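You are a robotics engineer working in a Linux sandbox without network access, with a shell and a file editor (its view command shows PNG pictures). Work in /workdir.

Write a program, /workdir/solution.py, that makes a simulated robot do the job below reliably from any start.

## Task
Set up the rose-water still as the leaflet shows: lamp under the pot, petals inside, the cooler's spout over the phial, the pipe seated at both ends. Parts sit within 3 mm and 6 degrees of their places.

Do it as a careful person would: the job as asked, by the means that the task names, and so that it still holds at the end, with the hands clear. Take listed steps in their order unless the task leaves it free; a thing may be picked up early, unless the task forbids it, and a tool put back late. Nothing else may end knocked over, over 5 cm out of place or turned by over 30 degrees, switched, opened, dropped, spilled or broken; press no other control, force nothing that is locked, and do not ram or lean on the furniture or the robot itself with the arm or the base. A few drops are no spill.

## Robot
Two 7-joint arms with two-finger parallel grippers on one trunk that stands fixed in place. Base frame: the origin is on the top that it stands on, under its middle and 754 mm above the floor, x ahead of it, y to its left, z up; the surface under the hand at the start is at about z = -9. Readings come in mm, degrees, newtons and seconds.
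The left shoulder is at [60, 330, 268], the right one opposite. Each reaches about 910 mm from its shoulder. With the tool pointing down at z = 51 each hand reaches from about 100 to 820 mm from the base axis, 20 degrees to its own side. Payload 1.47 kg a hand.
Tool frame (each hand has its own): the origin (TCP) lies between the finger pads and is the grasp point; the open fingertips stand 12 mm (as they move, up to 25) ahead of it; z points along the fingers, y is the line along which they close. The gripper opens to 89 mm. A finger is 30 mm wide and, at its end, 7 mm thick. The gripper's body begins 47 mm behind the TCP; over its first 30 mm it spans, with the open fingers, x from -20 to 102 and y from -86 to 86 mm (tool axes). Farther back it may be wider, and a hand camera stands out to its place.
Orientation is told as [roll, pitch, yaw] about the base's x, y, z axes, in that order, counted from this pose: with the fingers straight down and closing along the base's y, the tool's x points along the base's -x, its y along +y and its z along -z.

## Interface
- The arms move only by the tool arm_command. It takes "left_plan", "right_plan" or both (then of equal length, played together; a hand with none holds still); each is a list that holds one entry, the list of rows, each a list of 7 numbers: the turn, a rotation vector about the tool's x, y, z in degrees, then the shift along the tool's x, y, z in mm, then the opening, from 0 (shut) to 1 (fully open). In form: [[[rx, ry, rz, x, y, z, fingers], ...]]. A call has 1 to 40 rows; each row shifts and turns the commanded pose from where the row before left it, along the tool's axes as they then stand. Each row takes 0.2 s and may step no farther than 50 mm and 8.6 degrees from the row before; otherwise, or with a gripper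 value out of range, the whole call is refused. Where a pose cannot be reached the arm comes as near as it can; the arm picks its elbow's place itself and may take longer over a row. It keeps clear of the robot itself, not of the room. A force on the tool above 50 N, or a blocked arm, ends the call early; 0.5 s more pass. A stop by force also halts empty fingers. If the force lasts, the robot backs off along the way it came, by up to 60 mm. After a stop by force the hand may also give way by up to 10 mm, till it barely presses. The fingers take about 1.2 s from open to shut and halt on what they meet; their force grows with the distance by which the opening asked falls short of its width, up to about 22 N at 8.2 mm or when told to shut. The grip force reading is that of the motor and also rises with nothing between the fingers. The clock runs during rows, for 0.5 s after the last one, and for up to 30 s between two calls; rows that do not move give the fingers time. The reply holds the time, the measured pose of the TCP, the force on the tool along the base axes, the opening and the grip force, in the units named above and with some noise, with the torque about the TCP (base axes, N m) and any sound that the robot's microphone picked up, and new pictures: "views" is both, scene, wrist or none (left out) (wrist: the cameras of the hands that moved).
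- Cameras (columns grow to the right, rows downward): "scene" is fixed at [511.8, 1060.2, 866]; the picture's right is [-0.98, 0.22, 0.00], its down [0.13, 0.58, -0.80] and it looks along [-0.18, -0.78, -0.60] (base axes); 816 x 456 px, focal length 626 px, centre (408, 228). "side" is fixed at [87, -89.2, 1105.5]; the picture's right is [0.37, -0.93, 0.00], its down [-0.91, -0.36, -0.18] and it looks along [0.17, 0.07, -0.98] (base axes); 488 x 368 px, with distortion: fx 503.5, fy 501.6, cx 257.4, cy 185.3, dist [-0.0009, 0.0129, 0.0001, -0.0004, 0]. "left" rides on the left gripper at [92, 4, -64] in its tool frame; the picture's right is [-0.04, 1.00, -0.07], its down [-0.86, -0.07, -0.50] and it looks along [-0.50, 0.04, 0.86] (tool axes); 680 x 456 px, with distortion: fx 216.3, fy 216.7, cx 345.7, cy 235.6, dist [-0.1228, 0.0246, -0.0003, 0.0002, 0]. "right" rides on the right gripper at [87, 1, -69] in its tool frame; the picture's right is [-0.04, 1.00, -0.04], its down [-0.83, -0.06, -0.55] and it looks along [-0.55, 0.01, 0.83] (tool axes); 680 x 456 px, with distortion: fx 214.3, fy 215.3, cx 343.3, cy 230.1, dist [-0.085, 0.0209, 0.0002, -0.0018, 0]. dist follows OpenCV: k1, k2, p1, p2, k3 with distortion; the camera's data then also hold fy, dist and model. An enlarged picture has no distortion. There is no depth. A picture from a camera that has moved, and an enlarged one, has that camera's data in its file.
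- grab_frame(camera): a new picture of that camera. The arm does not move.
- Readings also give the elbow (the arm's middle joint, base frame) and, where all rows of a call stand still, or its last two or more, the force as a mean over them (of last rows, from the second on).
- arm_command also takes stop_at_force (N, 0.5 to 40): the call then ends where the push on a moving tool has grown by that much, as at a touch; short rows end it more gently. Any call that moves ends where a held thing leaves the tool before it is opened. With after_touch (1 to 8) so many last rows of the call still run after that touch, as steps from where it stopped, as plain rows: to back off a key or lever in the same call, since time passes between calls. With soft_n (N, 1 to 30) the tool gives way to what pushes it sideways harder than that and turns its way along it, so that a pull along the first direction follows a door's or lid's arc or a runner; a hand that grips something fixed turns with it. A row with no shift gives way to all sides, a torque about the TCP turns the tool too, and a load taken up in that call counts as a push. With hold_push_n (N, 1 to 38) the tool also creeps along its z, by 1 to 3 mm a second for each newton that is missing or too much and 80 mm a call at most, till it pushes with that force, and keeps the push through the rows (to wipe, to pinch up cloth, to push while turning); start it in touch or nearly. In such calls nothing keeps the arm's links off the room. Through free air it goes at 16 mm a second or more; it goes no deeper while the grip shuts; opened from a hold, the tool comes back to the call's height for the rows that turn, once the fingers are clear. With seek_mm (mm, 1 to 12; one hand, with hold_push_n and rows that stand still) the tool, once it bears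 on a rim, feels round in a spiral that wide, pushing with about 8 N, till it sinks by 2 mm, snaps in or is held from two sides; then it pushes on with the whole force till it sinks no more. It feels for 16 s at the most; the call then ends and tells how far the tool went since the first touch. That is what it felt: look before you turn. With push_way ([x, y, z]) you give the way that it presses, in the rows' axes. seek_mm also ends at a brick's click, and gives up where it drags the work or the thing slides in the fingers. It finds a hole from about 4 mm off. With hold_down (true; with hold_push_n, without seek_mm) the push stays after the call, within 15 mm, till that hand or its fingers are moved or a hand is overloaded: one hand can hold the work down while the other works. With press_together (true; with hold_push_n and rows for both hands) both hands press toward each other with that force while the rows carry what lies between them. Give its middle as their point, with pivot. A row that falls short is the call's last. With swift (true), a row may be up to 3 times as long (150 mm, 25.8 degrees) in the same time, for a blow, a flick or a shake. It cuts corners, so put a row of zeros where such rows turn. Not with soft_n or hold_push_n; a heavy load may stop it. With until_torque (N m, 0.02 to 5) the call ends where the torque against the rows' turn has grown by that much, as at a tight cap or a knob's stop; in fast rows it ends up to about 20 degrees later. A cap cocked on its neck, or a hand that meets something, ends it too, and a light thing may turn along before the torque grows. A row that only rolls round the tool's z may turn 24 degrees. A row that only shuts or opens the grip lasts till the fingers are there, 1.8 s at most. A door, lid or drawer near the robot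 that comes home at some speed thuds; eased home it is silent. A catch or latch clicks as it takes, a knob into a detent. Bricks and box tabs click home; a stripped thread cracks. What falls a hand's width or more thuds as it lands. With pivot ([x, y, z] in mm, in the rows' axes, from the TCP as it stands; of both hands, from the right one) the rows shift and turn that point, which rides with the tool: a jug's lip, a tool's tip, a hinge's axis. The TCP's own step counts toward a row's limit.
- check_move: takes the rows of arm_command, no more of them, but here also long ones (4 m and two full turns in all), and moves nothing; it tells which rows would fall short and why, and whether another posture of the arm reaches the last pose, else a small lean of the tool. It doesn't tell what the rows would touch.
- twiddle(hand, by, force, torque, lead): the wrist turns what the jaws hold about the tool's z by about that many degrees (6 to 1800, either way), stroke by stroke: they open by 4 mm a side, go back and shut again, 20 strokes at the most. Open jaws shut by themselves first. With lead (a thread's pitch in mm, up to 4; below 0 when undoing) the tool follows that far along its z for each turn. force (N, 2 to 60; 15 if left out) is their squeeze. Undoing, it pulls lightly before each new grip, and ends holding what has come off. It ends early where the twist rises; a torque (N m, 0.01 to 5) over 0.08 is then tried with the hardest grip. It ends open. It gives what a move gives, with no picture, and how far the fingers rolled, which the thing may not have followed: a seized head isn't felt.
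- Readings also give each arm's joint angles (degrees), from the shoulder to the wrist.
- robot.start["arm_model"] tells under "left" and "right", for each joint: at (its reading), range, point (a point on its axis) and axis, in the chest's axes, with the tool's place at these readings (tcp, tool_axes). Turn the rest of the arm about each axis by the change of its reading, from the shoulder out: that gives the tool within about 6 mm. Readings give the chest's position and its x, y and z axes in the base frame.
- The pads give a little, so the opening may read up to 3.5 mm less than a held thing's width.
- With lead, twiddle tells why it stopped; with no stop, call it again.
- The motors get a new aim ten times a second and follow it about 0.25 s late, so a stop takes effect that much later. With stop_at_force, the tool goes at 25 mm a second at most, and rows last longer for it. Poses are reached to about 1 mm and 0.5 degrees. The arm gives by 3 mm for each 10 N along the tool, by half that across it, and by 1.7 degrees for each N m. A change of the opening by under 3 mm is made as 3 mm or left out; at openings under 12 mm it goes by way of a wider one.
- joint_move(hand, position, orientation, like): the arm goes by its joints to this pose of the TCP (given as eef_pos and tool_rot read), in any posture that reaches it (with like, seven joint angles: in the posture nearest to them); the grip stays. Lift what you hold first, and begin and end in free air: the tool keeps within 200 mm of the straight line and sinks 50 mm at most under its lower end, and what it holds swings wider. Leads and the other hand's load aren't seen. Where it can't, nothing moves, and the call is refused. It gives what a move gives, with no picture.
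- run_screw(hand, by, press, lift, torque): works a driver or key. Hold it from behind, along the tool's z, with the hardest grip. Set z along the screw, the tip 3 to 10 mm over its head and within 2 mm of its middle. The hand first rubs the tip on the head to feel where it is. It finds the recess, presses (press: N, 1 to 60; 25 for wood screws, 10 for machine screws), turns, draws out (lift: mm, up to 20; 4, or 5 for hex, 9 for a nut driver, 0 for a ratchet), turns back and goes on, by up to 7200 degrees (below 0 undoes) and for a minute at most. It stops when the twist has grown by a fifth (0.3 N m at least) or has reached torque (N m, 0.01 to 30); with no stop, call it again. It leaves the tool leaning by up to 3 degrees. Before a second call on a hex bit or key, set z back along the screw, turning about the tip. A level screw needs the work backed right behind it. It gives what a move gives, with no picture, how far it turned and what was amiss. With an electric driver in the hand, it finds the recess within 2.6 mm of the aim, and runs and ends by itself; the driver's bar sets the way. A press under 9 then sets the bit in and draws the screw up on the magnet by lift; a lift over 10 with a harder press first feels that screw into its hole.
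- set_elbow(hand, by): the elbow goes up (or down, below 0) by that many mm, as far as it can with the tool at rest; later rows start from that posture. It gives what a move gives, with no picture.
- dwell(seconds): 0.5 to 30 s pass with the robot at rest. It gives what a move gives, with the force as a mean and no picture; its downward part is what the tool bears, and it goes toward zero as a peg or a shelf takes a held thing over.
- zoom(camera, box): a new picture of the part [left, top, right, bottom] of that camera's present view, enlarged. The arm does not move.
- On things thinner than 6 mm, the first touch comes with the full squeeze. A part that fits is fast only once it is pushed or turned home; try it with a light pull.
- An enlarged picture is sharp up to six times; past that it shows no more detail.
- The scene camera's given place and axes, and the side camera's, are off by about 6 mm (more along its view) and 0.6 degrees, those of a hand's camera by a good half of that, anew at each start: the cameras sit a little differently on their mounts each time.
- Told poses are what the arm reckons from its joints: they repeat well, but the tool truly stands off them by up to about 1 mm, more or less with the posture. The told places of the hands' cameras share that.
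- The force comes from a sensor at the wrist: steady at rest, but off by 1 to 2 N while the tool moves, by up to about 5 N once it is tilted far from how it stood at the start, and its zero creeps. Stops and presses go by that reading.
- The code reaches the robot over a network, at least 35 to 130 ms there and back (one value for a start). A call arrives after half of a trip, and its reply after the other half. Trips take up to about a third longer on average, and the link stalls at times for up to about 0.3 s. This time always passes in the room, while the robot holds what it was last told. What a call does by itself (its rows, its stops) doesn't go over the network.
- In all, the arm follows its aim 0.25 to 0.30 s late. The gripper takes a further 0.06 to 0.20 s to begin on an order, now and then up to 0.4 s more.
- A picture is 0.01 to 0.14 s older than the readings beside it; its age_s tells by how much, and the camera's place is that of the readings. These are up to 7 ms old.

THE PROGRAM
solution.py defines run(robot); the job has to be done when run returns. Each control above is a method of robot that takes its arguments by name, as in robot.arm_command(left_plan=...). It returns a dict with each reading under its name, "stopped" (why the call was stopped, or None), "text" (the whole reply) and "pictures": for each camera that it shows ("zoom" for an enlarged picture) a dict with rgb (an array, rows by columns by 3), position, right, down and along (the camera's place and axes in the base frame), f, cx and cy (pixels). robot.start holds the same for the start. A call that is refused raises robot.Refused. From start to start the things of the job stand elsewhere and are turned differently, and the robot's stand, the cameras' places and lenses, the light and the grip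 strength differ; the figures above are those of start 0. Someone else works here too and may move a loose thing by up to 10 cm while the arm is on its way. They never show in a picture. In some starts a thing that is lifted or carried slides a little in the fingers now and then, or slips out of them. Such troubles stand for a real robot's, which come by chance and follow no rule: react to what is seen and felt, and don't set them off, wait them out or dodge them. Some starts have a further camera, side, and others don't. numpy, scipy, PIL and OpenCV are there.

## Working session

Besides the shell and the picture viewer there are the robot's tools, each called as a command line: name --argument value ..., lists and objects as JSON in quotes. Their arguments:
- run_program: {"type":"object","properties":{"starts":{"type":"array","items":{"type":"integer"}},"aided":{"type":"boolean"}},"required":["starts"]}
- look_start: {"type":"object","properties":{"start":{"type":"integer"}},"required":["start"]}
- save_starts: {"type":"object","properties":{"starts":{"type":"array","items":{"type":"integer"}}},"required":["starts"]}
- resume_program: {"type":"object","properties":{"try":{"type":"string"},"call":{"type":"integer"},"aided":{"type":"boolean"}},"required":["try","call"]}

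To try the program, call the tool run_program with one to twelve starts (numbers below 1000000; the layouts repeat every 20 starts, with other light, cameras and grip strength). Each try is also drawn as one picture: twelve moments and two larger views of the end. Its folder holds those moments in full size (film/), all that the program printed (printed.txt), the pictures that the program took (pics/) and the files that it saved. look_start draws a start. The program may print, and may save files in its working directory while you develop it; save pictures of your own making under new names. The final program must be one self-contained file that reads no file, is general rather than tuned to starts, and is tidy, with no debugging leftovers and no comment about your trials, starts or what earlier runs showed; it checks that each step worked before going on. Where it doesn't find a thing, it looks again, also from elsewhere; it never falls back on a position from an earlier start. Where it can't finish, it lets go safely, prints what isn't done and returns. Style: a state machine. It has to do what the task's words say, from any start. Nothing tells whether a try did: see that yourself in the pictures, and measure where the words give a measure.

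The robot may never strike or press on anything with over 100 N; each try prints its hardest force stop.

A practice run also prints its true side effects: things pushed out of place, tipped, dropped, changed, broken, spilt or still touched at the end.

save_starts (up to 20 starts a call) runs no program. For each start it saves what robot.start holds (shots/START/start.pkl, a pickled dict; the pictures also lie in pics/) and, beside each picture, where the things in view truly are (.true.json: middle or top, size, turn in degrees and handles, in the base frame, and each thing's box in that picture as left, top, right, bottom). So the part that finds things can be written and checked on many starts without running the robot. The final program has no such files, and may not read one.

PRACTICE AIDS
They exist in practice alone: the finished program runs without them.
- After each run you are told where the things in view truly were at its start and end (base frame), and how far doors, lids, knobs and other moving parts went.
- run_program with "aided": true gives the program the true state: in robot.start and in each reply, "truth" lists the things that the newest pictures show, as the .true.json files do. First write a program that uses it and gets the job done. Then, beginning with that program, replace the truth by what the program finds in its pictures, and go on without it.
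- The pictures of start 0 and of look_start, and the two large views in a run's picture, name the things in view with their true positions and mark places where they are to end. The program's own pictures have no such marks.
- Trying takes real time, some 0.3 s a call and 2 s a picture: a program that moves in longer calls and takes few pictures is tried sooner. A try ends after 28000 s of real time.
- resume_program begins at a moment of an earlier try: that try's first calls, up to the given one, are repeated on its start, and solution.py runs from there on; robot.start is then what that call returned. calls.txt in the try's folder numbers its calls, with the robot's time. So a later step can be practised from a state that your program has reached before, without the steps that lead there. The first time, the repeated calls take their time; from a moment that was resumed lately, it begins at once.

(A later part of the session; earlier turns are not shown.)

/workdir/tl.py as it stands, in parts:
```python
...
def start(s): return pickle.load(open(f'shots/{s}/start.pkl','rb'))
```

View /workdir/w/sc0.png

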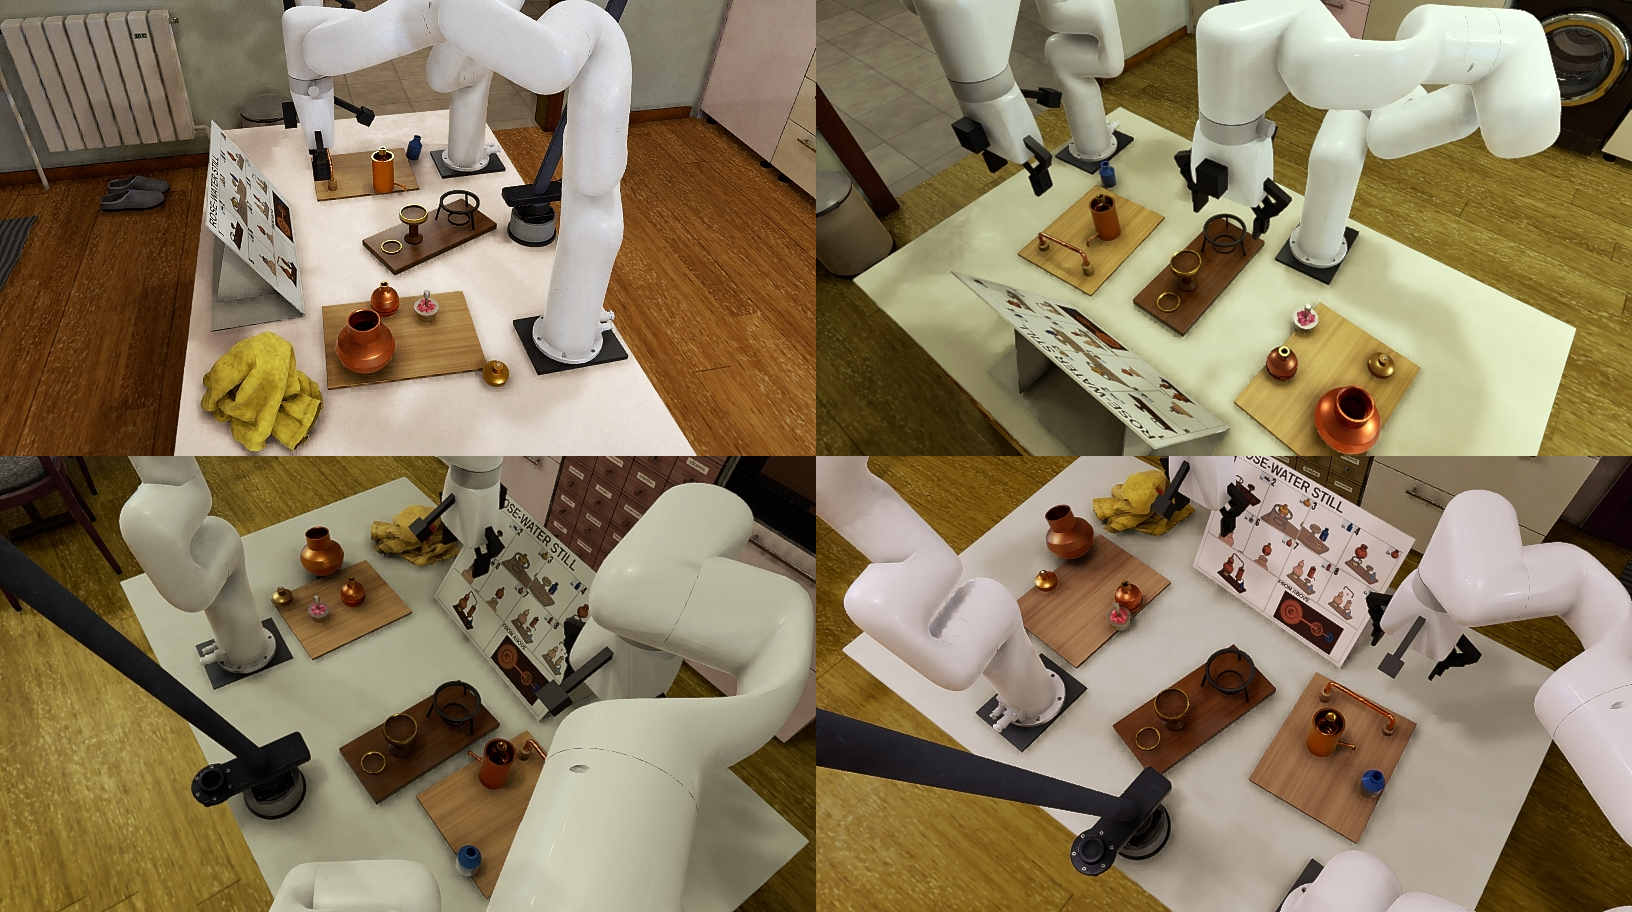

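View /workdir/w/sc1.png

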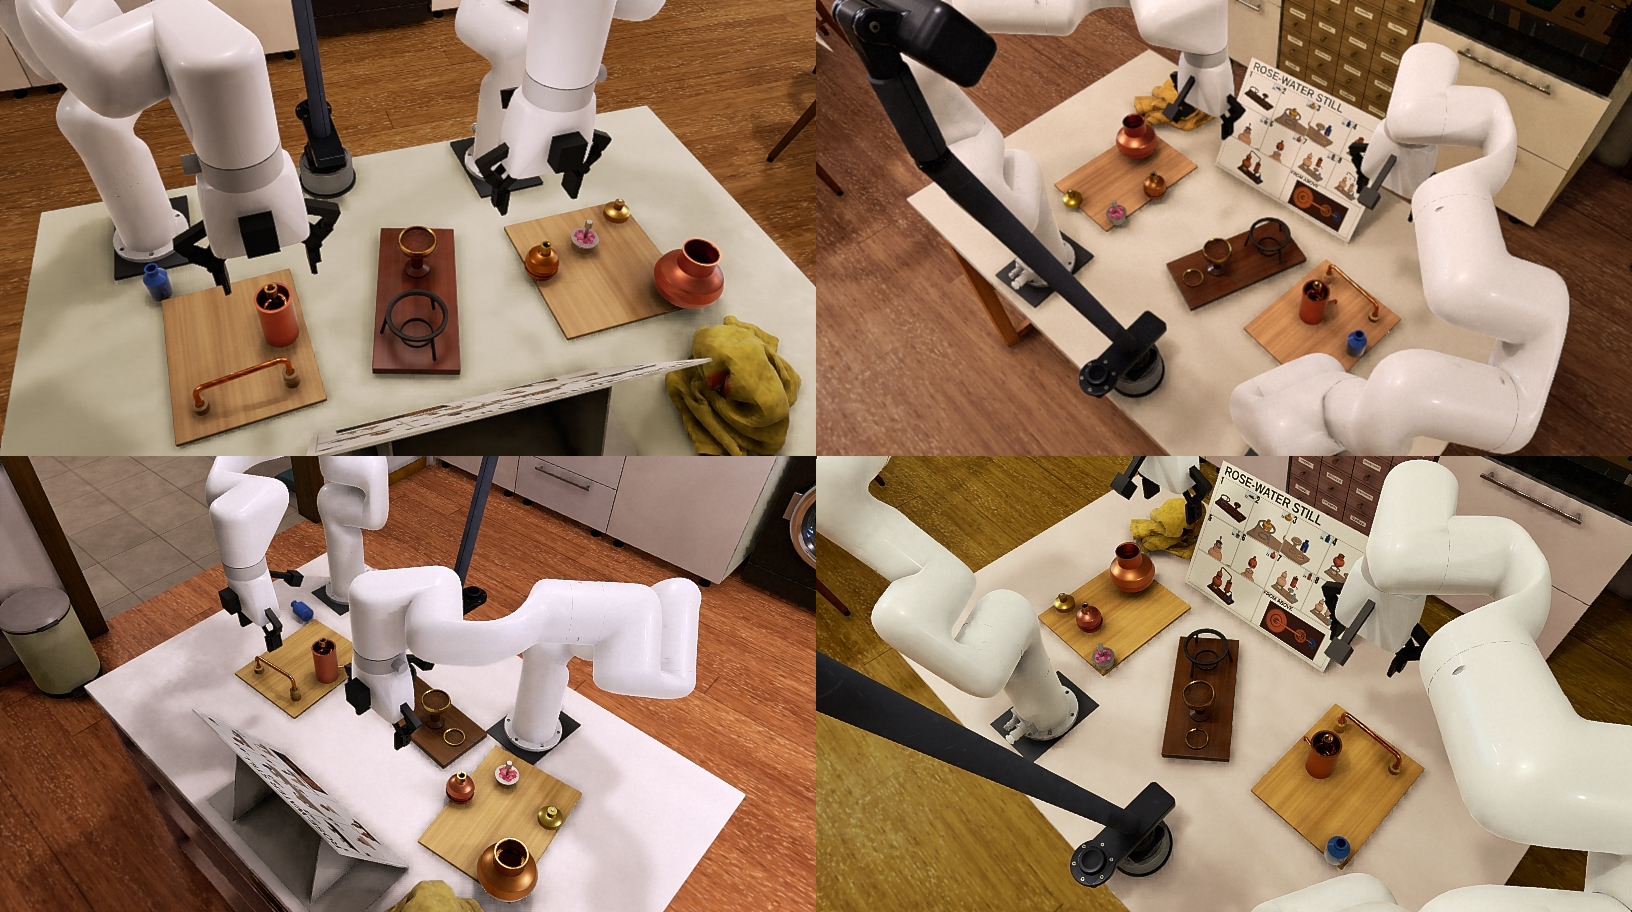

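```bash
cd /workdir && cat > base.py <<'E'
import numpy as np, cv2, pickle, time
from scipy.spatial.transform import Rotation as Rot
R0=np.diag([-1.,1.,-1.])
def rot_of(rpy): return Rot.from_euler('xyz',rpy,degrees=True).as_matrix()@R0
def rpy_of(R): return Rot.from_matrix(R@R0).as_euler('xyz',degrees=True)
class Arm:
    def __init__(s,robot,h):
        s.r=robot; s.h=h; s.last=robot.start
        s.p=np.array(robot.start[h+'_eef_pos'],float); s.R=rot_of(robot.start[h+'_tool_rot']); s.g=min(1,robot.start[h+'_width']/88.9)
    def rows(s,p,R,g,step=45,turn=8):
        p=np.array(p,float)
        rv=Rot.from_matrix(s.R.T@R).as_rotvec()
        n=max(1,int(np.ceil(max(np.linalg.norm(p-s.p)/step,np.degrees(np.linalg.norm(rv))/turn))))
        out=[];Rc=s.R
        for i in range(n):
            d=Rc.T@((p-s.p)/n)
            out.append([*map(float,np.degrees(rv/n)),*map(float,d),float(g)])
            Rc=Rc@Rot.from_rotvec(rv/n).as_matrix()
        return out
    def go(s,p=None,R=None,g=None,step=45,turn=8,hold=0,**kw):
        p=s.p if p is None else np.array(p,float); R=s.R if R is None else R; g=s.g if g is None else g
        rows=s.rows(p,R,g,step,turn)+[[0,0,0,0,0,0,float(g)]]*hold
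        while rows:
            o=s.r.arm_command(**{s.h+'_plan':[rows[:40]]},**kw); rows=rows[40:]
            if o['stopped']: break
        s.last=o; s.g=g
        if o['stopped']:
            s.p=np.array(o[s.h+'_eef_pos']); s.R=rot_of(o[s.h+'_tool_rot'])
        else: s.p=p; s.R=R
        print(s.h,'to',np.round(p,1),np.round(rpy_of(R),1),'->',o[s.h+'_eef_pos'],o[s.h+'_tool_rot'],o[s.h+'_joint angles'],'F',o[s.h+'_force'],'w',o[s.h+'_width'],o['stopped'],o['clock'])
        return o
E
cat base.py > solution.py; cat >> solution.py <<'E'
def run(robot):
    L=Arm(robot,'left'); Rr=Arm(robot,'right')
    print([a for a in dir(robot) if not a.startswith('_')])
    o=L.go([400,-30,330],rot_of([0,-20,0]),views='wrist')
    print(o['text'])
    o=robot.zoom(camera='left',box=[170,80,510,330])
    print(o['text']); print({k:(v if k!='rgb' else v.shape) for k,v in o['pictures']['zoom'].items()})
    print(list(o))
    o=L.go([420,-30,300],rot_of([0,-45,0]),views='wrist')
    o=robot.zoom(camera='left',box=[150,0,530,300])
    print({k:(v if k!='rgb' else v.shape) for k,v in o['pictures']['zoom'].items()})
    o=robot.zoom(camera='scene',box=[350,170,510,290])
    print({k:(v if k!='rgb' else v.shape) for k,v in o['pictures']['zoom'].items()})
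    o=robot.zoom(camera='scene',box=[320,270,520,400])
    o=robot.zoom(camera='scene',box=[300,120,440,210])
E
```

```text
(no output)
```

run_program --starts '[0]' --aided true

```text
start 0: the program ran to its end; ended at 3 s after 7 calls; force stops 0; side effects: none; picture: runs/002_start0/film.png
truly, at the start (base frame, mm): still stand middle [229.0, -32.0, 36.0], turned 23.0 degrees; spirit lamp middle [215.0, 384.0, 13.0], turned -113.0 degrees; blue phial middle [186.0, -383.0, 25.0], turned 62.0 degrees; copper still pot middle [430.0, 298.0, 48.0], turned 5.0 degrees; petal basket middle [299.0, 215.0, 30.0], turned -140.0 degrees; onion dome middle [373.0, 179.0, 31.0], turned -57.0 degrees; coil cooler middle [283.0, -237.0, 54.0], turned 145.0 degrees; swan-neck pipe middle [421.0, -333.0, 32.0], turned -91.0 degrees; still leaflet middle [618.0, -35.0, 114.0], turned -89.0 degrees; pipe board middle [336.0, -331.0, 8.0], turned -91.0 degrees; pot board middle [357.0, 254.0, -5.0], turned -93.0 degrees; small yellow t-shirt middle [614.0, 339.0, 23.0], its own corners (two of the hem, then the upper outer ends) [[693.0, 341.0, -8.0], [621.0, 335.0, -8.0], [567.0, 439.0, -8.0], [667.0, 261.0, -8.0]], the middle of its top edge [531.0, 363.0, -4.0], 20% lying open
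truly, at the end (base frame, mm): still stand middle [229.0, -32.0, 36.0], turned 23.0 degrees; spirit lamp middle [215.0, 384.0, 13.0], turned -113.0 degrees; blue phial middle [186.0, -383.0, 25.0], turned 62.0 degrees; copper still pot middle [430.0, 298.0, 48.0], turned 5.0 degrees; petal basket middle [299.0, 215.0, 30.0], turned -140.0 degrees; onion dome middle [373.0, 179.0, 31.0], turned -57.0 degrees; coil cooler middle [283.0, -237.0, 54.0], turned 145.0 degrees; swan-neck pipe middle [421.0, -333.0, 32.0], turned -91.0 degrees; still leaflet middle [618.0, -35.0, 114.0], turned -89.0 degrees; pipe board middle [336.0, -331.0, 8.0], turned -91.0 degrees; pot board middle [357.0, 254.0, -5.0], turned -93.0 degrees
['Refused', 'start']
left to [400. -30. 330.] [  0. -20.   0.] -> [399.3, -29.5, 329.7] [-0.1, -20.1, 0.1] [30.8, -7.8, 21.0, 112.9, -14.5, 62.5, -122.6] F [0.2, -0.3, -0.1] w 88.9 None 1.2
clock: 1.2
left_eef_pos: [399.3, -29.5, 329.7]
left_tool_rot: [-0.1, -20.1, 0.1]
left_force: [0.2, -0.3, -0.1]
left_wrist_torque: [0.04, 0.02, 0.01]
left_width: 88.9
left_grip_force: 0.1
left_joint angles: [30.8, -7.8, 21.0, 112.9, -14.5, 62.5, -122.6]
left_elbow: [58.1, 309.0, 565.0]
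right_eef_pos: [429.6, -416.8, 315.5]
right_tool_rot: [0.0, 0.1, 0.0]
right_force: [0.0, 0.0, 0.3]
right_wrist_torque: [0.01, 0.0, 0.0]
right_width: 88.9
right_grip_force: 0.0
right_joint angles: [-65.4, -27.7, 41.7, 121.3, 18.2, 80.7, 149.8]
right_elbow: [50.2, -223.0, 545.8]
left joints allow a turn about the tool's z of: [50.0, -300.0]
chest position: [0.3, 0.1, 268.1]
chest axes: [[1.0, 0.0, 0.0], [0.0, 1.0, 0.0], [0.0, 0.0, 1.0]]
1.60 times; it has an f, cx and cy of its own
{'position': array([291.8, -26.1, 359. ]), 'right': array([0.0187, 0.9967, 0.0789]), 'down': array([ 0.6414, -0.0725,  0.7638]), 'along': array([ 0.767 ,  0.0363, -0.6407]), 'f': 347.1, 'cx': 351.8, 'cy': 286.6, 'age_s': 0.075, 'rgb': (455, 680, 3)}
['stopped', 'text', '1.60 times; it has an f, cx and cy of its own', 'truth', 'pictures']
left to [420. -30. 300.] [  0. -45.   0.] -> [420.8, -29.5, 300.3] [-0.4, -45.1, 0.3] [26.8, -12.0, 27.7, 129.1, -47.0, 43.1, -94.5] F [0.3, -0.6, 0.1] w 88.9 None 2.6
{'position': array([310.8, -25.9, 281.2]), 'right': array([-0.0149,  0.9971,  0.0752]), 'down': array([ 0.2579, -0.0688,  0.9637]), 'along': array([ 0.9661,  0.0337, -0.2561]), 'f': 282.1, 'cx': 348.7, 'cy': 361.2, 'age_s': 0.076, 'rgb': (455, 680, 3)}
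{'position': array([ 511.8, 1060.2,  866. ]), 'right': array([-0.9755,  0.2199,  0.    ]), 'down': array([ 0.1309,  0.5809, -0.8034]), 'along': array([-0.1766, -0.7837, -0.5955]), 'f': 2380.4, 'cx': 324.4, 'cy': 220.4, 'age_s': 0.077, 'rgb': (456, 816, 3)}
```

```bash
cd /workdir && ls -R runs/002_start0 | head -60; cat runs/002_start0/calls.txt
```

```text
runs/002_start0:
calls.txt
film
film.png
pics
printed.txt
solution.py

runs/002_start0/film:
00_0s.png
01_0s.png
02_0s.png
03_0s.png
04_0s.png
05_0s.png
06_3s.png
07_3s.png
08_3s.png
09_3s.png
10_3s.png
11_3s.png

runs/002_start0/pics:
000_left.json
000_left.png
000_right.json
000_right.png
000_scene.json
000_scene.png
000_side.json
000_side.png
001_left.json
001_left.png
002_zoom.json
002_zoom.png
003_left.json
003_left.png
004_zoom.json
004_zoom.png
005_zoom.json
005_zoom.png
006_zoom.json
006_zoom.png
007_zoom.json
007_zoom.png
1 1.2 s arm_command
2 1.2 s zoom
3 2.6 s arm_command
4 2.7 s zoom
5 2.7 s zoom
6 2.8 s zoom
7 2.8 s zoom
```

```bash
cd /workdir && python3 -c "
import cv2,numpy as np
d='runs/002_start0/pics/'
a=[cv2.imread(d+f) for f in ['002_zoom.png','005_zoom.png','006_zoom.png','007_zoom.png']]
a[0]=cv2.resize(a[0][::-1,::-1],(816,456))
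cv2.imwrite('w/m.png',np.vstack([np.hstack(a[:2]),np.hstack(a[2:])]))
"
```

```text
(no output)
```

View /workdir/w/m.png

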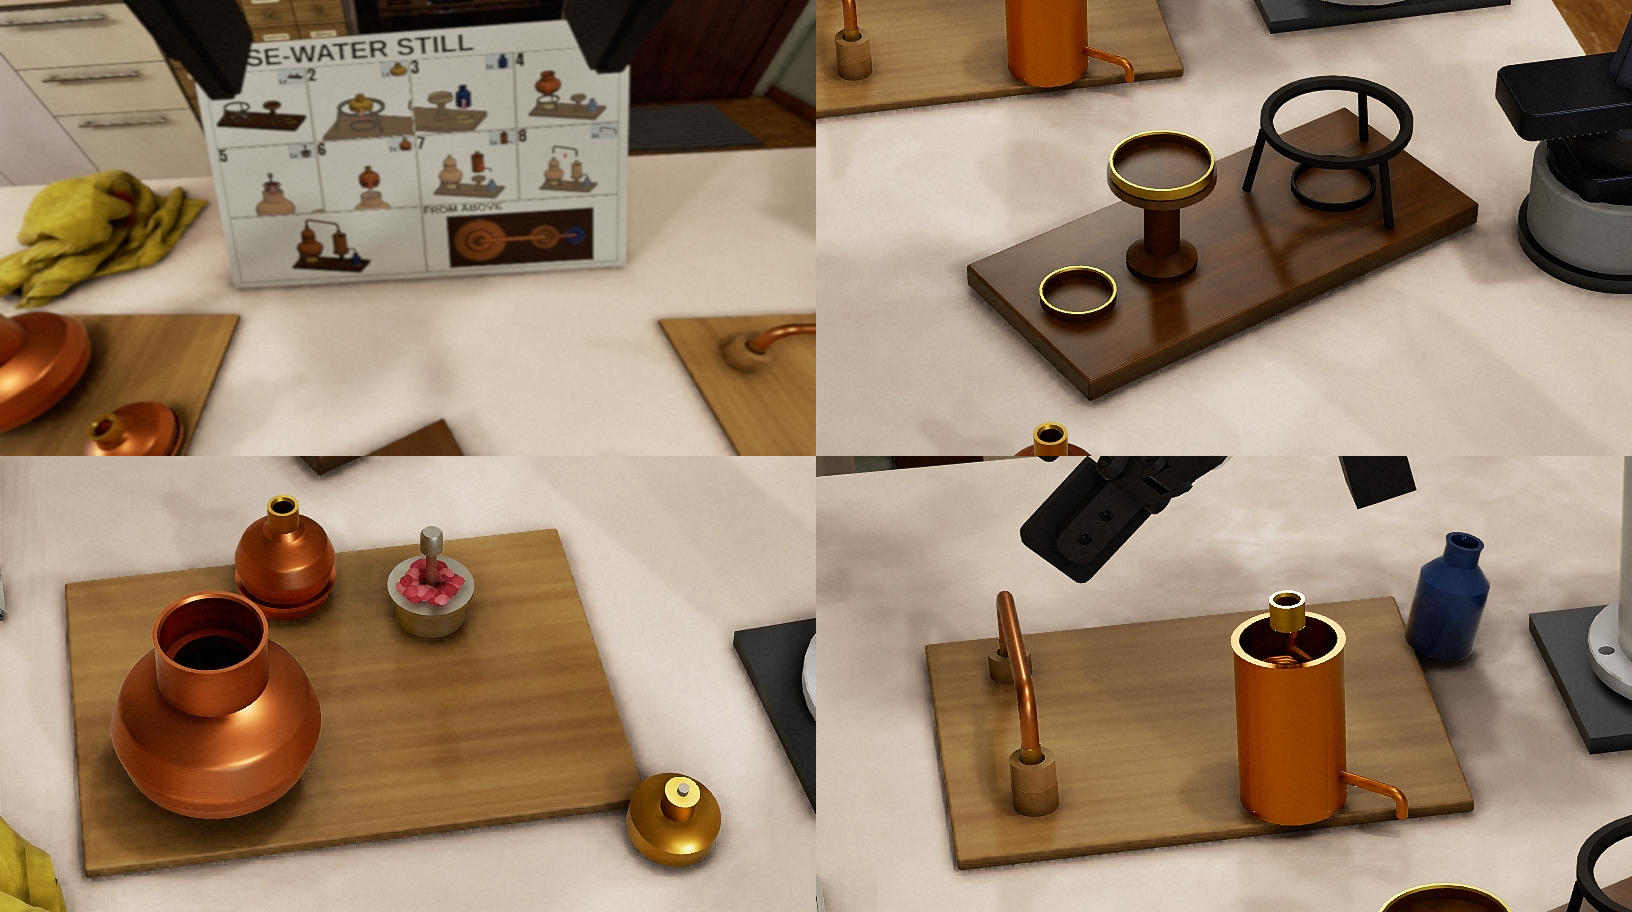

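```bash
cd /workdir && cat >> base.py <<'E'
def project(c,P):
    P=np.atleast_2d(np.asarray(P,float))-c['position']
    z=P@c['along']; x=P@c['right']/z; y=P@c['down']/z
    if 'dist' in c:
        k1,k2,p1,p2,k3=c['dist']; r2=x*x+y*y; q=1+k1*r2+k2*r2**2+k3*r2**3
        x,y=x*q+2*p1*x*y+p2*(r2+2*x*x), y*q+p1*(r2+2*y*y)+2*p2*x*y
    return np.stack([c['f']*x+c['cx'],c.get('fy',c['f'])*y+c['cy']],1)
def mount(robot,h):
    c=robot.start['pictures'][h]; p=np.array(robot.start[h+'_eef_pos']); R=rot_of(robot.start[h+'_tool_rot'])
    return R.T@(c['position']-p), R.T@np.stack([c['right'],c['down'],c['along']],1)
def cam_now(robot,A):
    t,M=mount(robot,A.h); c=dict(robot.start['pictures'][A.h])
    p=np.array(A.last[A.h+'_eef_pos']); R=rot_of(A.last[A.h+'_tool_rot'])
    c['position']=p+R@t; c['right'],c['down'],c['along']=(R@M).T
    return c
def zoom_at(robot,name,c,P,rad):
    u,v=project(c,P)[0]; H,W=c['rgb'].shape[:2]
    d=(np.array(P)-c['position'])@c['along']
    hh=max(H/12,min(H/2,c['f']*rad/d)); hw=hh*W/H
    u=np.clip(u,hw,W-hw); v=np.clip(v,hh,H-hh)
    o=robot.zoom(camera=name,box=[int(u-hw),int(v-hh),int(u+hw),int(v+hh)])
    return o['pictures']['zoom']
E
cat base.py > solution.py; cat >> solution.py <<'E'
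def run(robot):
    L=Arm(robot,'left'); Rr=Arm(robot,'right')
    T={t['name']:t for t in robot.start['truth']}
    c=np.array(T['still leaflet']['centre'])
    L.go([c[0]-170,c[1],340],rot_of([0,-30,0]),hold=1)
    for dy in (100,-100):
        for dz in (60,-50):
            z=zoom_at(robot,'left',cam_now(robot,L),c+[dz*.6,dy,dz],75); print(z['f'],z['cx'],z['cy'])
    L.go([400,200,340],rot_of([0,0,0]))
    sc=robot.start['pictures']['scene']
    for n in ['spirit lamp','blue phial','copper still pot','petal basket','onion dome','coil cooler','swan-neck pipe']:
        z=zoom_at(robot,'scene',sc,T[n]['centre'],70);print(z['f'],z['cx'],z['cy'])
E
```

```text
(no output)
```

run_program --starts '[4]' --aided true

```text
start 4: the program ran to its end; ended at 4 s after 13 calls; force stops 0; side effects: none; picture: runs/003_start4/film.png
truly, at the start (base frame, mm): still stand middle [327.0, 74.0, 39.0], turned 161.0 degrees; spirit lamp middle [262.0, 478.0, 20.0], turned -94.0 degrees; blue phial middle [189.0, -321.0, 24.0], turned 85.0 degrees; copper still pot middle [451.0, 488.0, 51.0], turned -117.0 degrees; petal basket middle [314.0, 382.0, 33.0], turned 59.0 degrees; onion dome middle [340.0, 288.0, 34.0], turned -65.0 degrees; coil cooler middle [316.0, -150.0, 57.0], turned -171.0 degrees; swan-neck pipe middle [423.0, -211.0, 35.0], turned -88.0 degrees; pipe board middle [338.0, -213.0, 11.0], turned -88.0 degrees; still leaflet middle [617.0, 66.0, 125.0], turned -93.0 degrees; pot board middle [353.0, 389.0, -3.0], turned -91.0 degrees; small yellow t-shirt middle [623.0, 452.0, 25.0], its own corners (two of the hem, then the upper outer ends) [[702.0, 453.0, -5.0], [629.0, 448.0, -5.0], [577.0, 552.0, -6.0], [675.0, 373.0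, -6.0]], the middle of its top edge [540.0, 477.0, -2.0], 20% lying open
truly, at the end (base frame, mm): still stand middle [327.0, 74.0, 39.0], turned 161.0 degrees; spirit lamp middle [262.0, 478.0, 20.0], turned -94.0 degrees; blue phial middle [189.0, -321.0, 24.0], turned 85.0 degrees; copper still pot middle [451.0, 488.0, 51.0], turned -117.0 degrees; petal basket middle [314.0, 382.0, 33.0], turned 59.0 degrees; onion dome middle [340.0, 288.0, 34.0], turned -65.0 degrees; coil cooler middle [316.0, -150.0, 57.0], turned -171.0 degrees; swan-neck pipe middle [423.0, -211.0, 35.0], turned -88.0 degrees; pipe board middle [338.0, -213.0, 11.0], turned -88.0 degrees; still leaflet middle [617.0, 66.0, 125.0], turned -93.0 degrees; pot board middle [353.0, 389.0, -3.0], turned -91.0 degrees
left to [447.  66. 340.] [  0. -30.   0.] -> [447.3, 65.5, 339.4] [0.0, -30.0, 0.1] [70.5, -21.0, -24.2, 125.9, -36.3, 56.6, -117.8] F [-0.3, 0.5, 0.6] w 88.9 None 1.7
1051.8 86.6 198.9
988.9 69.1 570.8
991.9 684.2 238.7
932.4 650.7 600.7
left to [400. 200. 340.] [0. 0. 0.] -> [399.7, 199.7, 340.2] [0.0, 0.0, 0.0] [70.9, -30.1, -37.8, 119.7, -18.0, 85.2, -141.3] F [0.2, -0.2, -0.1] w 88.9 None 3.5
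3709.7 -838.6 343.5
3319.2 1711.5 -42.2
3235.2 -1053.6 -4.4
3483.5 -587.4 189.1
3385.2 -324.2 65.9
3071.5 1055.2 -132.4
2871.7 1146.1 -466.5
```

```bash
cd /workdir && cat > mos.py <<'E'
import cv2,numpy as np,sys
def mosaic(ims,cols,out,size=None,labels=None):
    ims=[cv2.imread(i) if isinstance(i,str) else i for i in ims]
    size=size or (ims[0].shape[1],ims[0].shape[0])
    o=[]
    for k,i in enumerate(ims):
        s=min(size[0]/i.shape[1],size[1]/i.shape[0])
        j=cv2.resize(i,None,fx=s,fy=s,interpolation=cv2.INTER_AREA if s<1 else cv2.INTER_CUBIC)[:size[1],:size[0]]
        c=np.zeros((size[1],size[0],3),np.uint8); c[:j.shape[0],:j.shape[1]]=j
        if labels: cv2.putText(c,str(labels[k]),(4,16),0,0.55,(0,0,0),3); cv2.putText(c,str(labels[k]),(4,16),0,0.55,(0,255,255),1)
        o.append(c)
    while len(o)%cols: o.append(np.zeros_like(o[0]))
    cv2.imwrite(out,np.vstack([np.hstack(o[i:i+cols]) for i in range(0,len(o),cols)]))
if __name__=='__main__':
    cols=int(sys.argv[1]); w,h=map(int,sys.argv[2].split('x'))
    mosaic(sys.argv[3:],cols,'w/m.png',(w,h),[f.split('/')[-1][:-4] for f in sys.argv[3:]])
E
d=$(ls -d runs/*_start4|tail -1); python3 -c "
from mos import *
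mosaic([cv2.imread('$d/pics/%03d_zoom.png'%i)[::-1,::-1].copy() for i in (1,3,2,4)],2,'w/m.png')
mosaic([cv2.imread('$d/pics/%03d_zoom.png'%i)[:,130:-130] for i in range(5,12)],3,'w/m2.png')
"; ls $d/pics
```

```text
000_left.json
000_left.png
000_right.json
000_right.png
000_scene.json
000_scene.png
000_side.json
000_side.png
002_zoom.json
002_zoom.png
003_zoom.json
003_zoom.png
004_zoom.json
004_zoom.png
005_zoom.json
005_zoom.png
007_zoom.json
007_zoom.png
008_zoom.json
008_zoom.png
009_zoom.json
009_zoom.png
010_zoom.json
010_zoom.png
011_zoom.json
011_zoom.png
012_zoom.json
012_zoom.png
013_zoom.json
013_zoom.png[ WARN:0@0.005] global loadsave.cpp:275 findDecoder imread_('runs/003_start4/pics/001_zoom.png'): can't open/read file: check file path/integrity
Traceback (most recent call last):
  File "<string>", line 3, in <module>
    mosaic([cv2.imread('runs/003_start4/pics/%03d_zoom.png'%i)[::-1,::-1].copy() for i in (1,3,2,4)],2,'w/m.png')
            ~~~~~~~~~~~~~~~~~~~~~~~~~~~~~~~~~~~~~~~~~~~~~~~~~~^^^^^^^^^^^
TypeError: 'NoneType' object is not subscriptable
```

```bash
cd /workdir && d=$(ls -d runs/*_start4|tail -1); python3 -c "
from mos import *
mosaic([cv2.imread('$d/pics/%03d_zoom.png'%i)[::-1,::-1].copy() for i in (2,4,3,5)],2,'w/m.png')
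mosaic([cv2.imread('$d/pics/%03d_zoom.png'%i)[:,130:-130] for i in range(7,14)],3,'w/m2.png')
"
```

```text
(no output)
```

View /workdir/w/m.png

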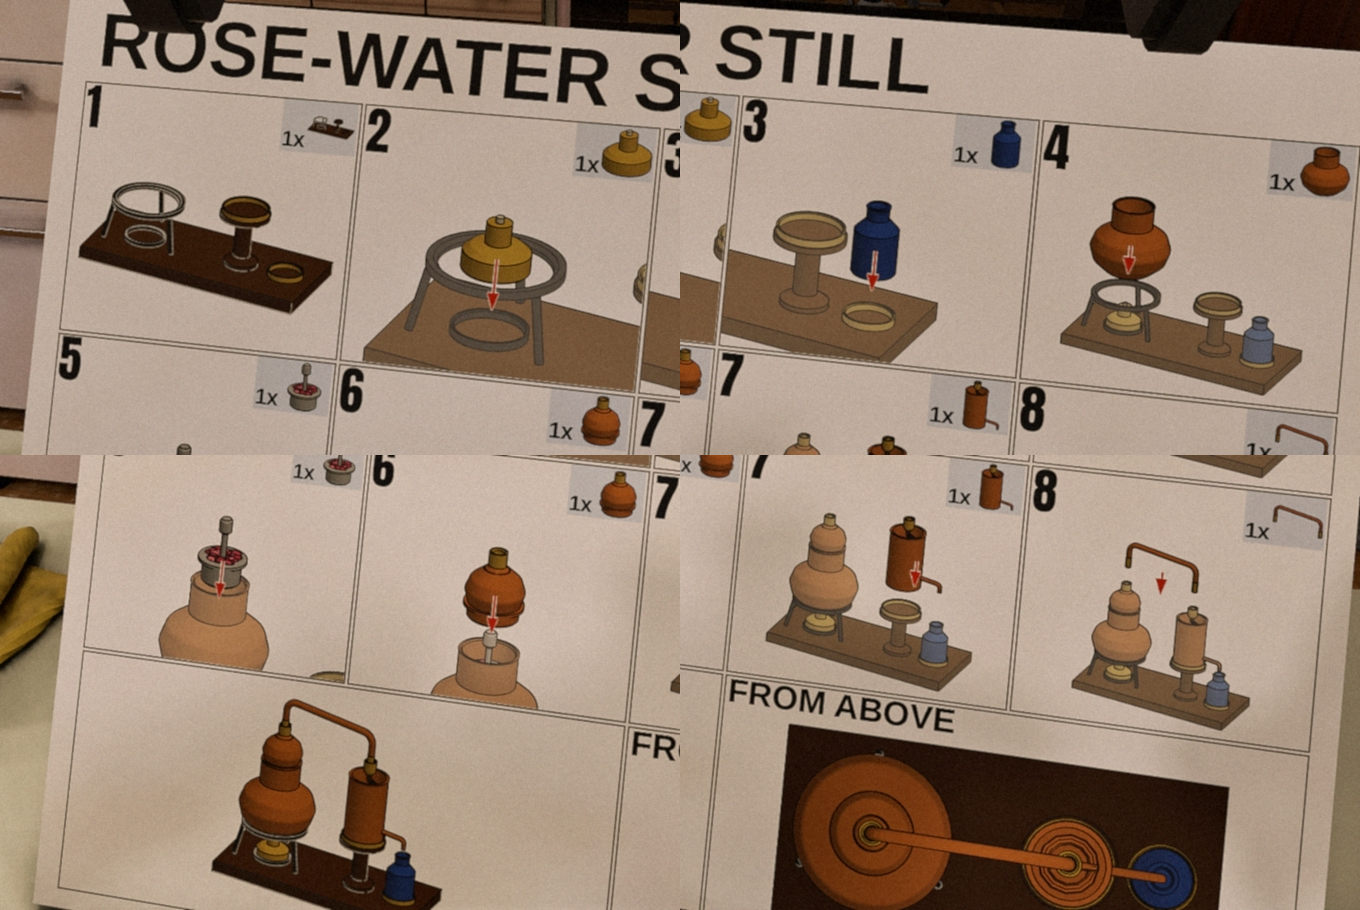

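View /workdir/w/m2.png

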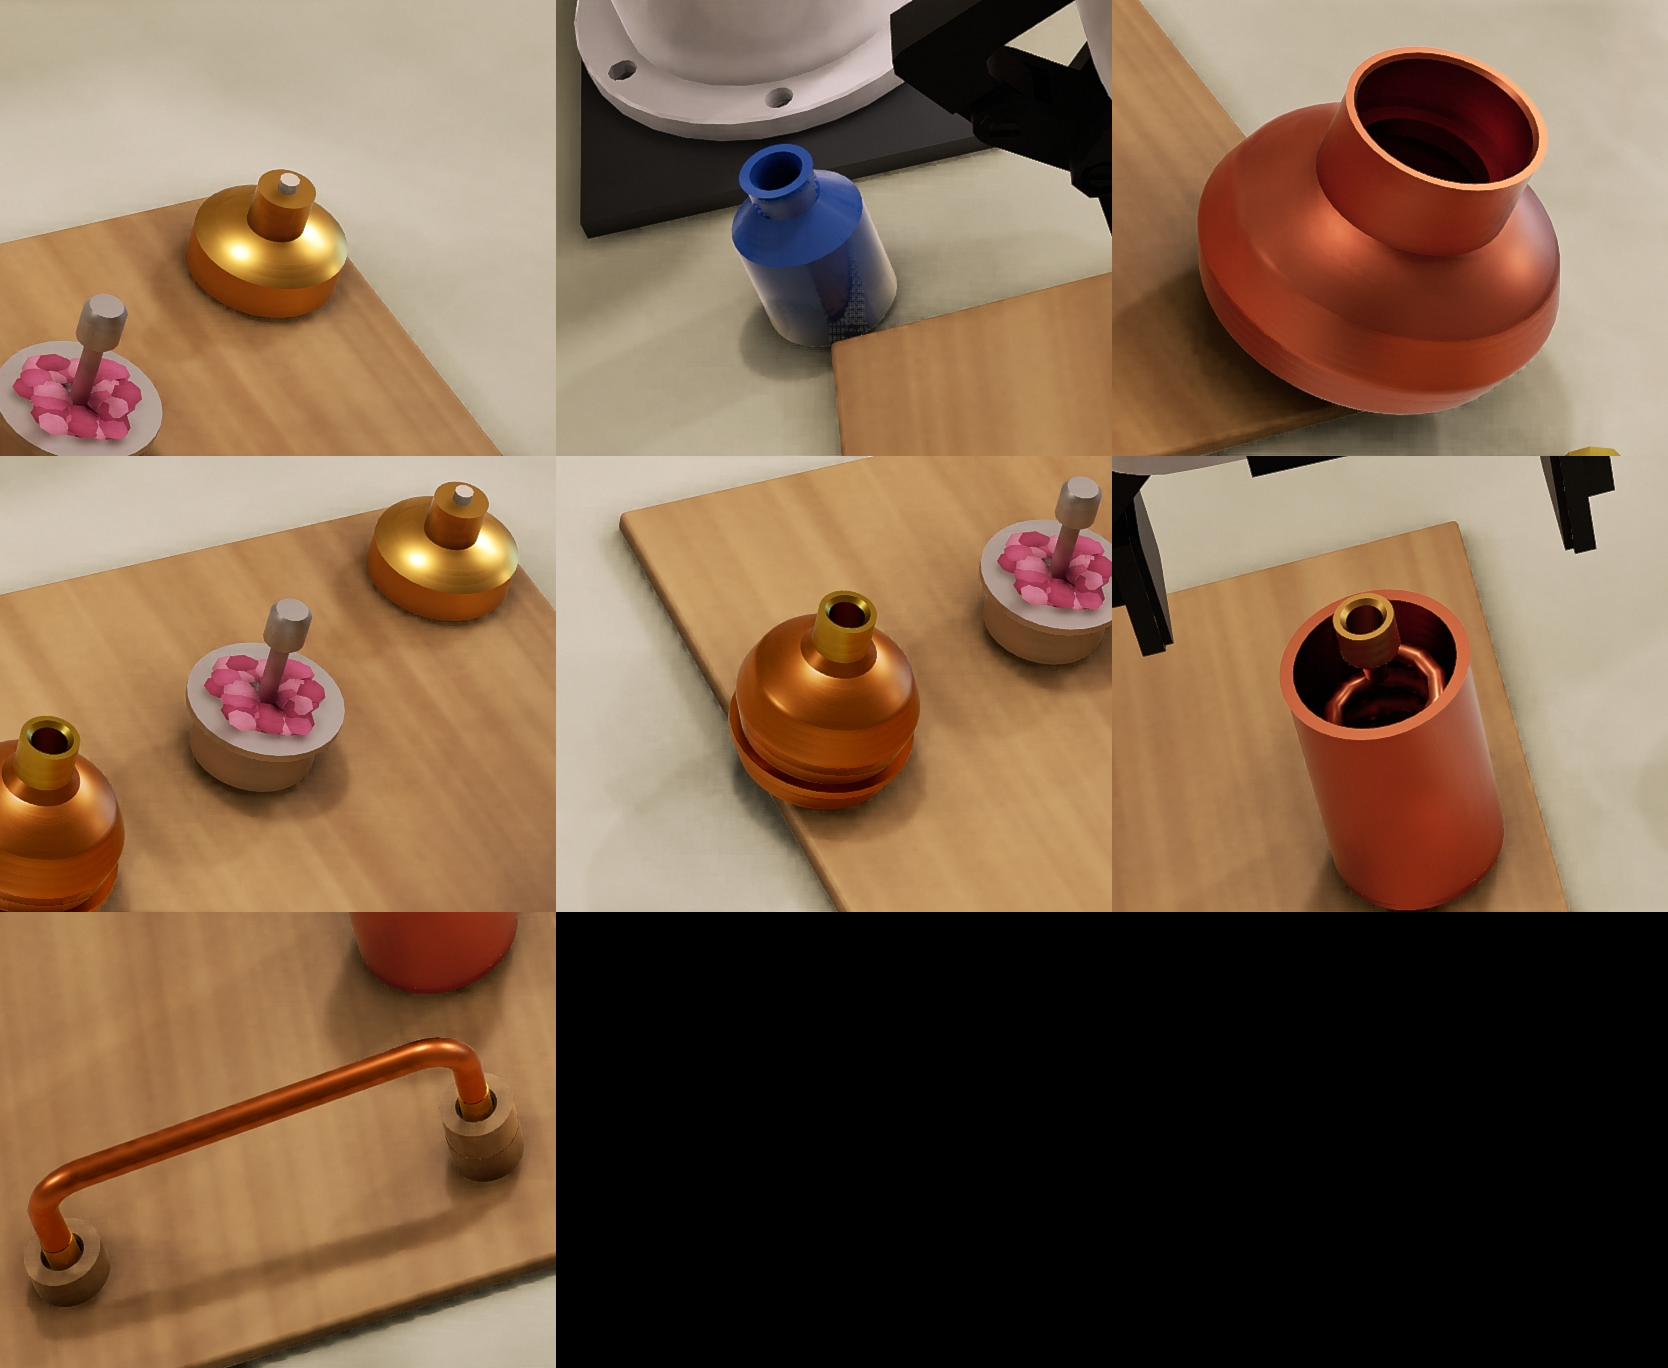

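```bash
cd /workdir && cat >> base.py <<'E'
def look_pose(robot,h,target,dist,elev,az):
    t,M=mount(robot,h)
    R=rot_of([0,elev-60,az])
    e,a=np.radians([elev,az])
    d=np.array([np.cos(e)*np.cos(a),np.cos(e)*np.sin(a),-np.sin(e)])
    return np.array(target)-dist*d-R@t,R
E
cat base.py > solution.py; cat >> solution.py <<'E'
def run(robot):
    L=Arm(robot,'left'); Rr=Arm(robot,'right')
    T={t['name']:t for t in robot.start['truth']}
    D=[]
    def snap(tag,A,P,rad):
        z=zoom_at(robot,A.h,cam_now(robot,A),P,rad)
        D.append((tag,z,{k:v for k,v in L.last.items() if k.startswith('left')}|{k:v for k,v in Rr.last.items() if k.startswith('right')}))
    Rr.go([350,-200,230],rot_of([0,0,0]))
    L.go([350,40,300],rot_of([0,-60,-90]),hold=2)
    for g in (1,0):
        Rr.go(g=g,hold=3); snap(('side',g),L,Rr.p+[-20,0,70],130)
    Rr.go(R=rot_of([0,0,90]),hold=2)
    snap(('frontwide',0),L,Rr.p+[0,0,70],130)
    for g in (0,.18,.42,.63,.8,1):
        Rr.go(g=g,hold=3); snap(('front',g),L,Rr.p+[0,0,35],75)
    pickle.dump(D,open('grip.pkl','wb'))
    for p,yaw in [([186,-330,40],0),([186,-330,40],90),([186,-330,40],-90),([186,-330,40],179),([60,0,60],90),([20,0,200],90),([140,-208,40],90),([140,-208,40],-120)]:
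        rows=Rr.rows(p,rot_of([0,0,yaw]),1,step=100,turn=30)
        o=robot.check_move(right_plan=[rows]); print(p,yaw,list(o),o['text'])
E
```

```text
(no output)
```

run_program --starts '[4]' --aided true

```text
start 4: the program ran to its end; ended at 24 s after 28 calls; force stops 0; side effects: none; picture: runs/004_start4/film.png
truly, at the start (base frame, mm): still stand middle [327.0, 74.0, 39.0], turned 161.0 degrees; spirit lamp middle [262.0, 478.0, 20.0], turned -94.0 degrees; blue phial middle [189.0, -321.0, 24.0], turned 85.0 degrees; copper still pot middle [451.0, 488.0, 51.0], turned -117.0 degrees; petal basket middle [314.0, 382.0, 33.0], turned 59.0 degrees; onion dome middle [340.0, 288.0, 34.0], turned -65.0 degrees; coil cooler middle [316.0, -150.0, 57.0], turned -171.0 degrees; swan-neck pipe middle [423.0, -211.0, 35.0], turned -88.0 degrees; pipe board middle [338.0, -213.0, 11.0], turned -88.0 degrees; still leaflet middle [617.0, 66.0, 125.0], turned -93.0 degrees; pot board middle [353.0, 389.0, -3.0], turned -91.0 degrees; small yellow t-shirt middle [623.0, 452.0, 25.0], its own corners (two of the hem, then the upper outer ends) [[702.0, 453.0, -5.0], [629.0, 448.0, -5.0], [577.0, 552.0, -6.0], [675.0, 373.0, -6.0]], the middle of its top edge [540.0, 477.0, -2.0], 20% lying open
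truly, at the end (base frame, mm): still stand middle [327.0, 74.0, 39.0], turned 161.0 degrees; spirit lamp middle [262.0, 478.0, 20.0], turned -94.0 degrees; blue phial middle [189.0, -321.0, 24.0], turned 85.0 degrees; copper still pot middle [451.0, 488.0, 51.0], turned -117.0 degrees; petal basket middle [314.0, 382.0, 33.0], turned 59.0 degrees; onion dome middle [340.0, 288.0, 34.0], turned -65.0 degrees; coil cooler middle [316.0, -150.0, 57.0], turned -171.0 degrees; swan-neck pipe middle [423.0, -211.0, 35.0], turned -88.0 degrees; pipe board middle [338.0, -213.0, 11.0], turned -88.0 degrees; still leaflet middle [617.0, 66.0, 125.0], turned -93.0 degrees; pot board middle [353.0, 389.0, -3.0], turned -91.0 degrees
30.] [ 0.  0. 90.] -> [350.0, -199.7, 229.8] [-0.1, 0.0, 90.0] [139.3, -109.8, -42.0, 134.8, -68.4, 137.3, -175.3] F [0.2, 0.0, 0.2] w 88.9 None 23.4
[186, -330, 40] 0 ['stopped', 'text', 'right hand would fall short', 'truth', 'pictures'] right hand would fall short: row 3 (row 3: the arm would meet the robot's body; short by 77.0 mm and 24.0 degrees; no clear posture reaches the last pose from here; it does with the tool turned by [0.0, 30.0, 0.0] degrees about the base axes)
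[186, -330, 40] 90 ['stopped', 'text', 'right hand would fall short', 'truth', 'pictures'] right hand would fall short: row 1, 2, 3 (row 1: joint 2, 7 at its end (1 is at the shoulder); short by 42.0 mm and 0.0 degrees; no clear posture reaches the last pose from here)
[186, -330, 40] -90 ['stopped', 'text', 'right hand would fall short', 'truth', 'pictures'] right hand would fall short: row 5, 6 (row 5: joint 2, 4 at its end (1 is at the shoulder); short by 4.0 mm and 2.0 degrees; no clear posture reaches the last pose from here)
[186, -330, 40] 179 ['stopped', 'text', 'right hand would fall short', 'truth', 'pictures'] right hand would fall short: row 1, 2, 3 (row 1: joint 2, 7 at its end (1 is at the shoulder); short by 83.0 mm and 26.0 degrees; no clear posture reaches the last pose from here; it does with the tool turned by [-10.0, 11.0, 0.0] degrees about the base axes)
[60, 0, 60] 90 ['stopped', 'text', 'right hand would fall short', 'truth', 'pictures'] right hand would fall short: row 4 (row 4: the arm would meet the robot's body; short by 41.0 mm and 0.0 degrees; no clear posture reaches the last pose from here)
[20, 0, 200] 90 ['stopped', 'text', 'right hand would fall short', 'truth', 'pictures'] right hand would fall short: row 4 (row 4: the arm would meet the robot's body; short by 41.0 mm and 0.0 degrees; no clear posture reaches the last pose from here)
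[140, -208, 40] 90 ['stopped', 'text', 'right hand would fall short', 'truth', 'pictures'] right hand would fall short: row 3 (row 3: joint 2, 4 at its end (1 is at the shoulder); short by 35.0 mm and 0.0 degrees; no clear posture reaches the last pose from here; it does with the tool turned by [-15.0, 0.0, 0.0] degrees about the base axes)
[140, -208, 40] -120 ['stopped', 'text', 'right hand would fall short', 'truth', 'pictures'] right hand would fall short: row 1, 2, 3, 4, 5, 6 (row 1: joint 2, 7 at its end (1 is at the shoulder); short by 39.0 mm and 21.0 degrees; another posture of the arm reaches the last pose)
```

```bash
cd /workdir && head -8 runs/004_start4/printed.txt; python3 mos.py 3 600x402 runs/004_start4/pics/*zoom.png
```

```text
right to [ 350. -200.  230.] [0. 0. 0.] -> [349.3, -200.1, 230.4] [0.1, -0.2, 0.0] [58.0, -35.3, -29.0, 144.2, -17.6, 68.3, -139.7] F [-0.1, 0.0, 0.3] w 88.9 None 1.3
left to [350.  40. 300.] [ -0. -60. -90.] -> [357.1, 55.9, 297.7] [-7.9, -54.4, -74.3] [116.2, -115.7, -61.5, 149.9, -78.1, 71.5, -175.2] F [0.2, 1.0, -0.5] w 88.9 None 4.6
right to [ 350. -200.  230.] [0. 0. 0.] -> [349.8, -200.1, 230.5] [0.0, 0.0, 0.0] [58.1, -35.0, -29.1, 144.0, -17.5, 68.4, -139.8] F [0.1, -0.1, 0.3] w 88.9 None 6.0
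right to [ 350. -200.  230.] [0. 0. 0.] -> [349.8, -200.1, 230.5] [0.0, 0.0, 0.0] [58.1, -35.0, -29.1, 144.0, -17.5, 68.4, -139.8] F [0.1, -0.1, 0.1] w 0.0 None 8.7
right to [ 350. -200.  230.] [ 0.  0. 90.] -> [350.1, -199.6, 230.0] [-0.1, 0.0, 90.1] [139.3, -109.8, -42.0, 134.8, -68.3, 137.3, -175.3] F [0.5, 0.5, 0.3] w 0.0 None 12.2
right to [ 350. -200.  230.] [ 0.  0. 90.] -> [350.0, -199.7, 230.0] [-0.1, 0.0, 90.0] [139.3, -109.8, -42.0, 134.8, -68.3, 137.3, -175.3] F [0.2, 0.3, 0.0] w 0.0 None 13.6
right to [ 350. -200.  230.] [ 0.  0. 90.] -> [350.0, -199.7, 229.9] [-0.1, 0.0, 90.0] [139.3, -109.8, -42.0, 134.8, -68.3, 137.3, -175.3] F [0.3, 0.3, 0.3] w 15.8 None 15.9
right to [ 350. -200.  230.] [ 0.  0. 90.] -> [350.0, -199.7, 229.9] [-0.1, 0.0, 90.0] [139.3, -109.8, -42.0, 134.8, -68.3, 137.3, -175.3] F [0.3, 0.3, 0.2] w 36.7 None 17.8
```

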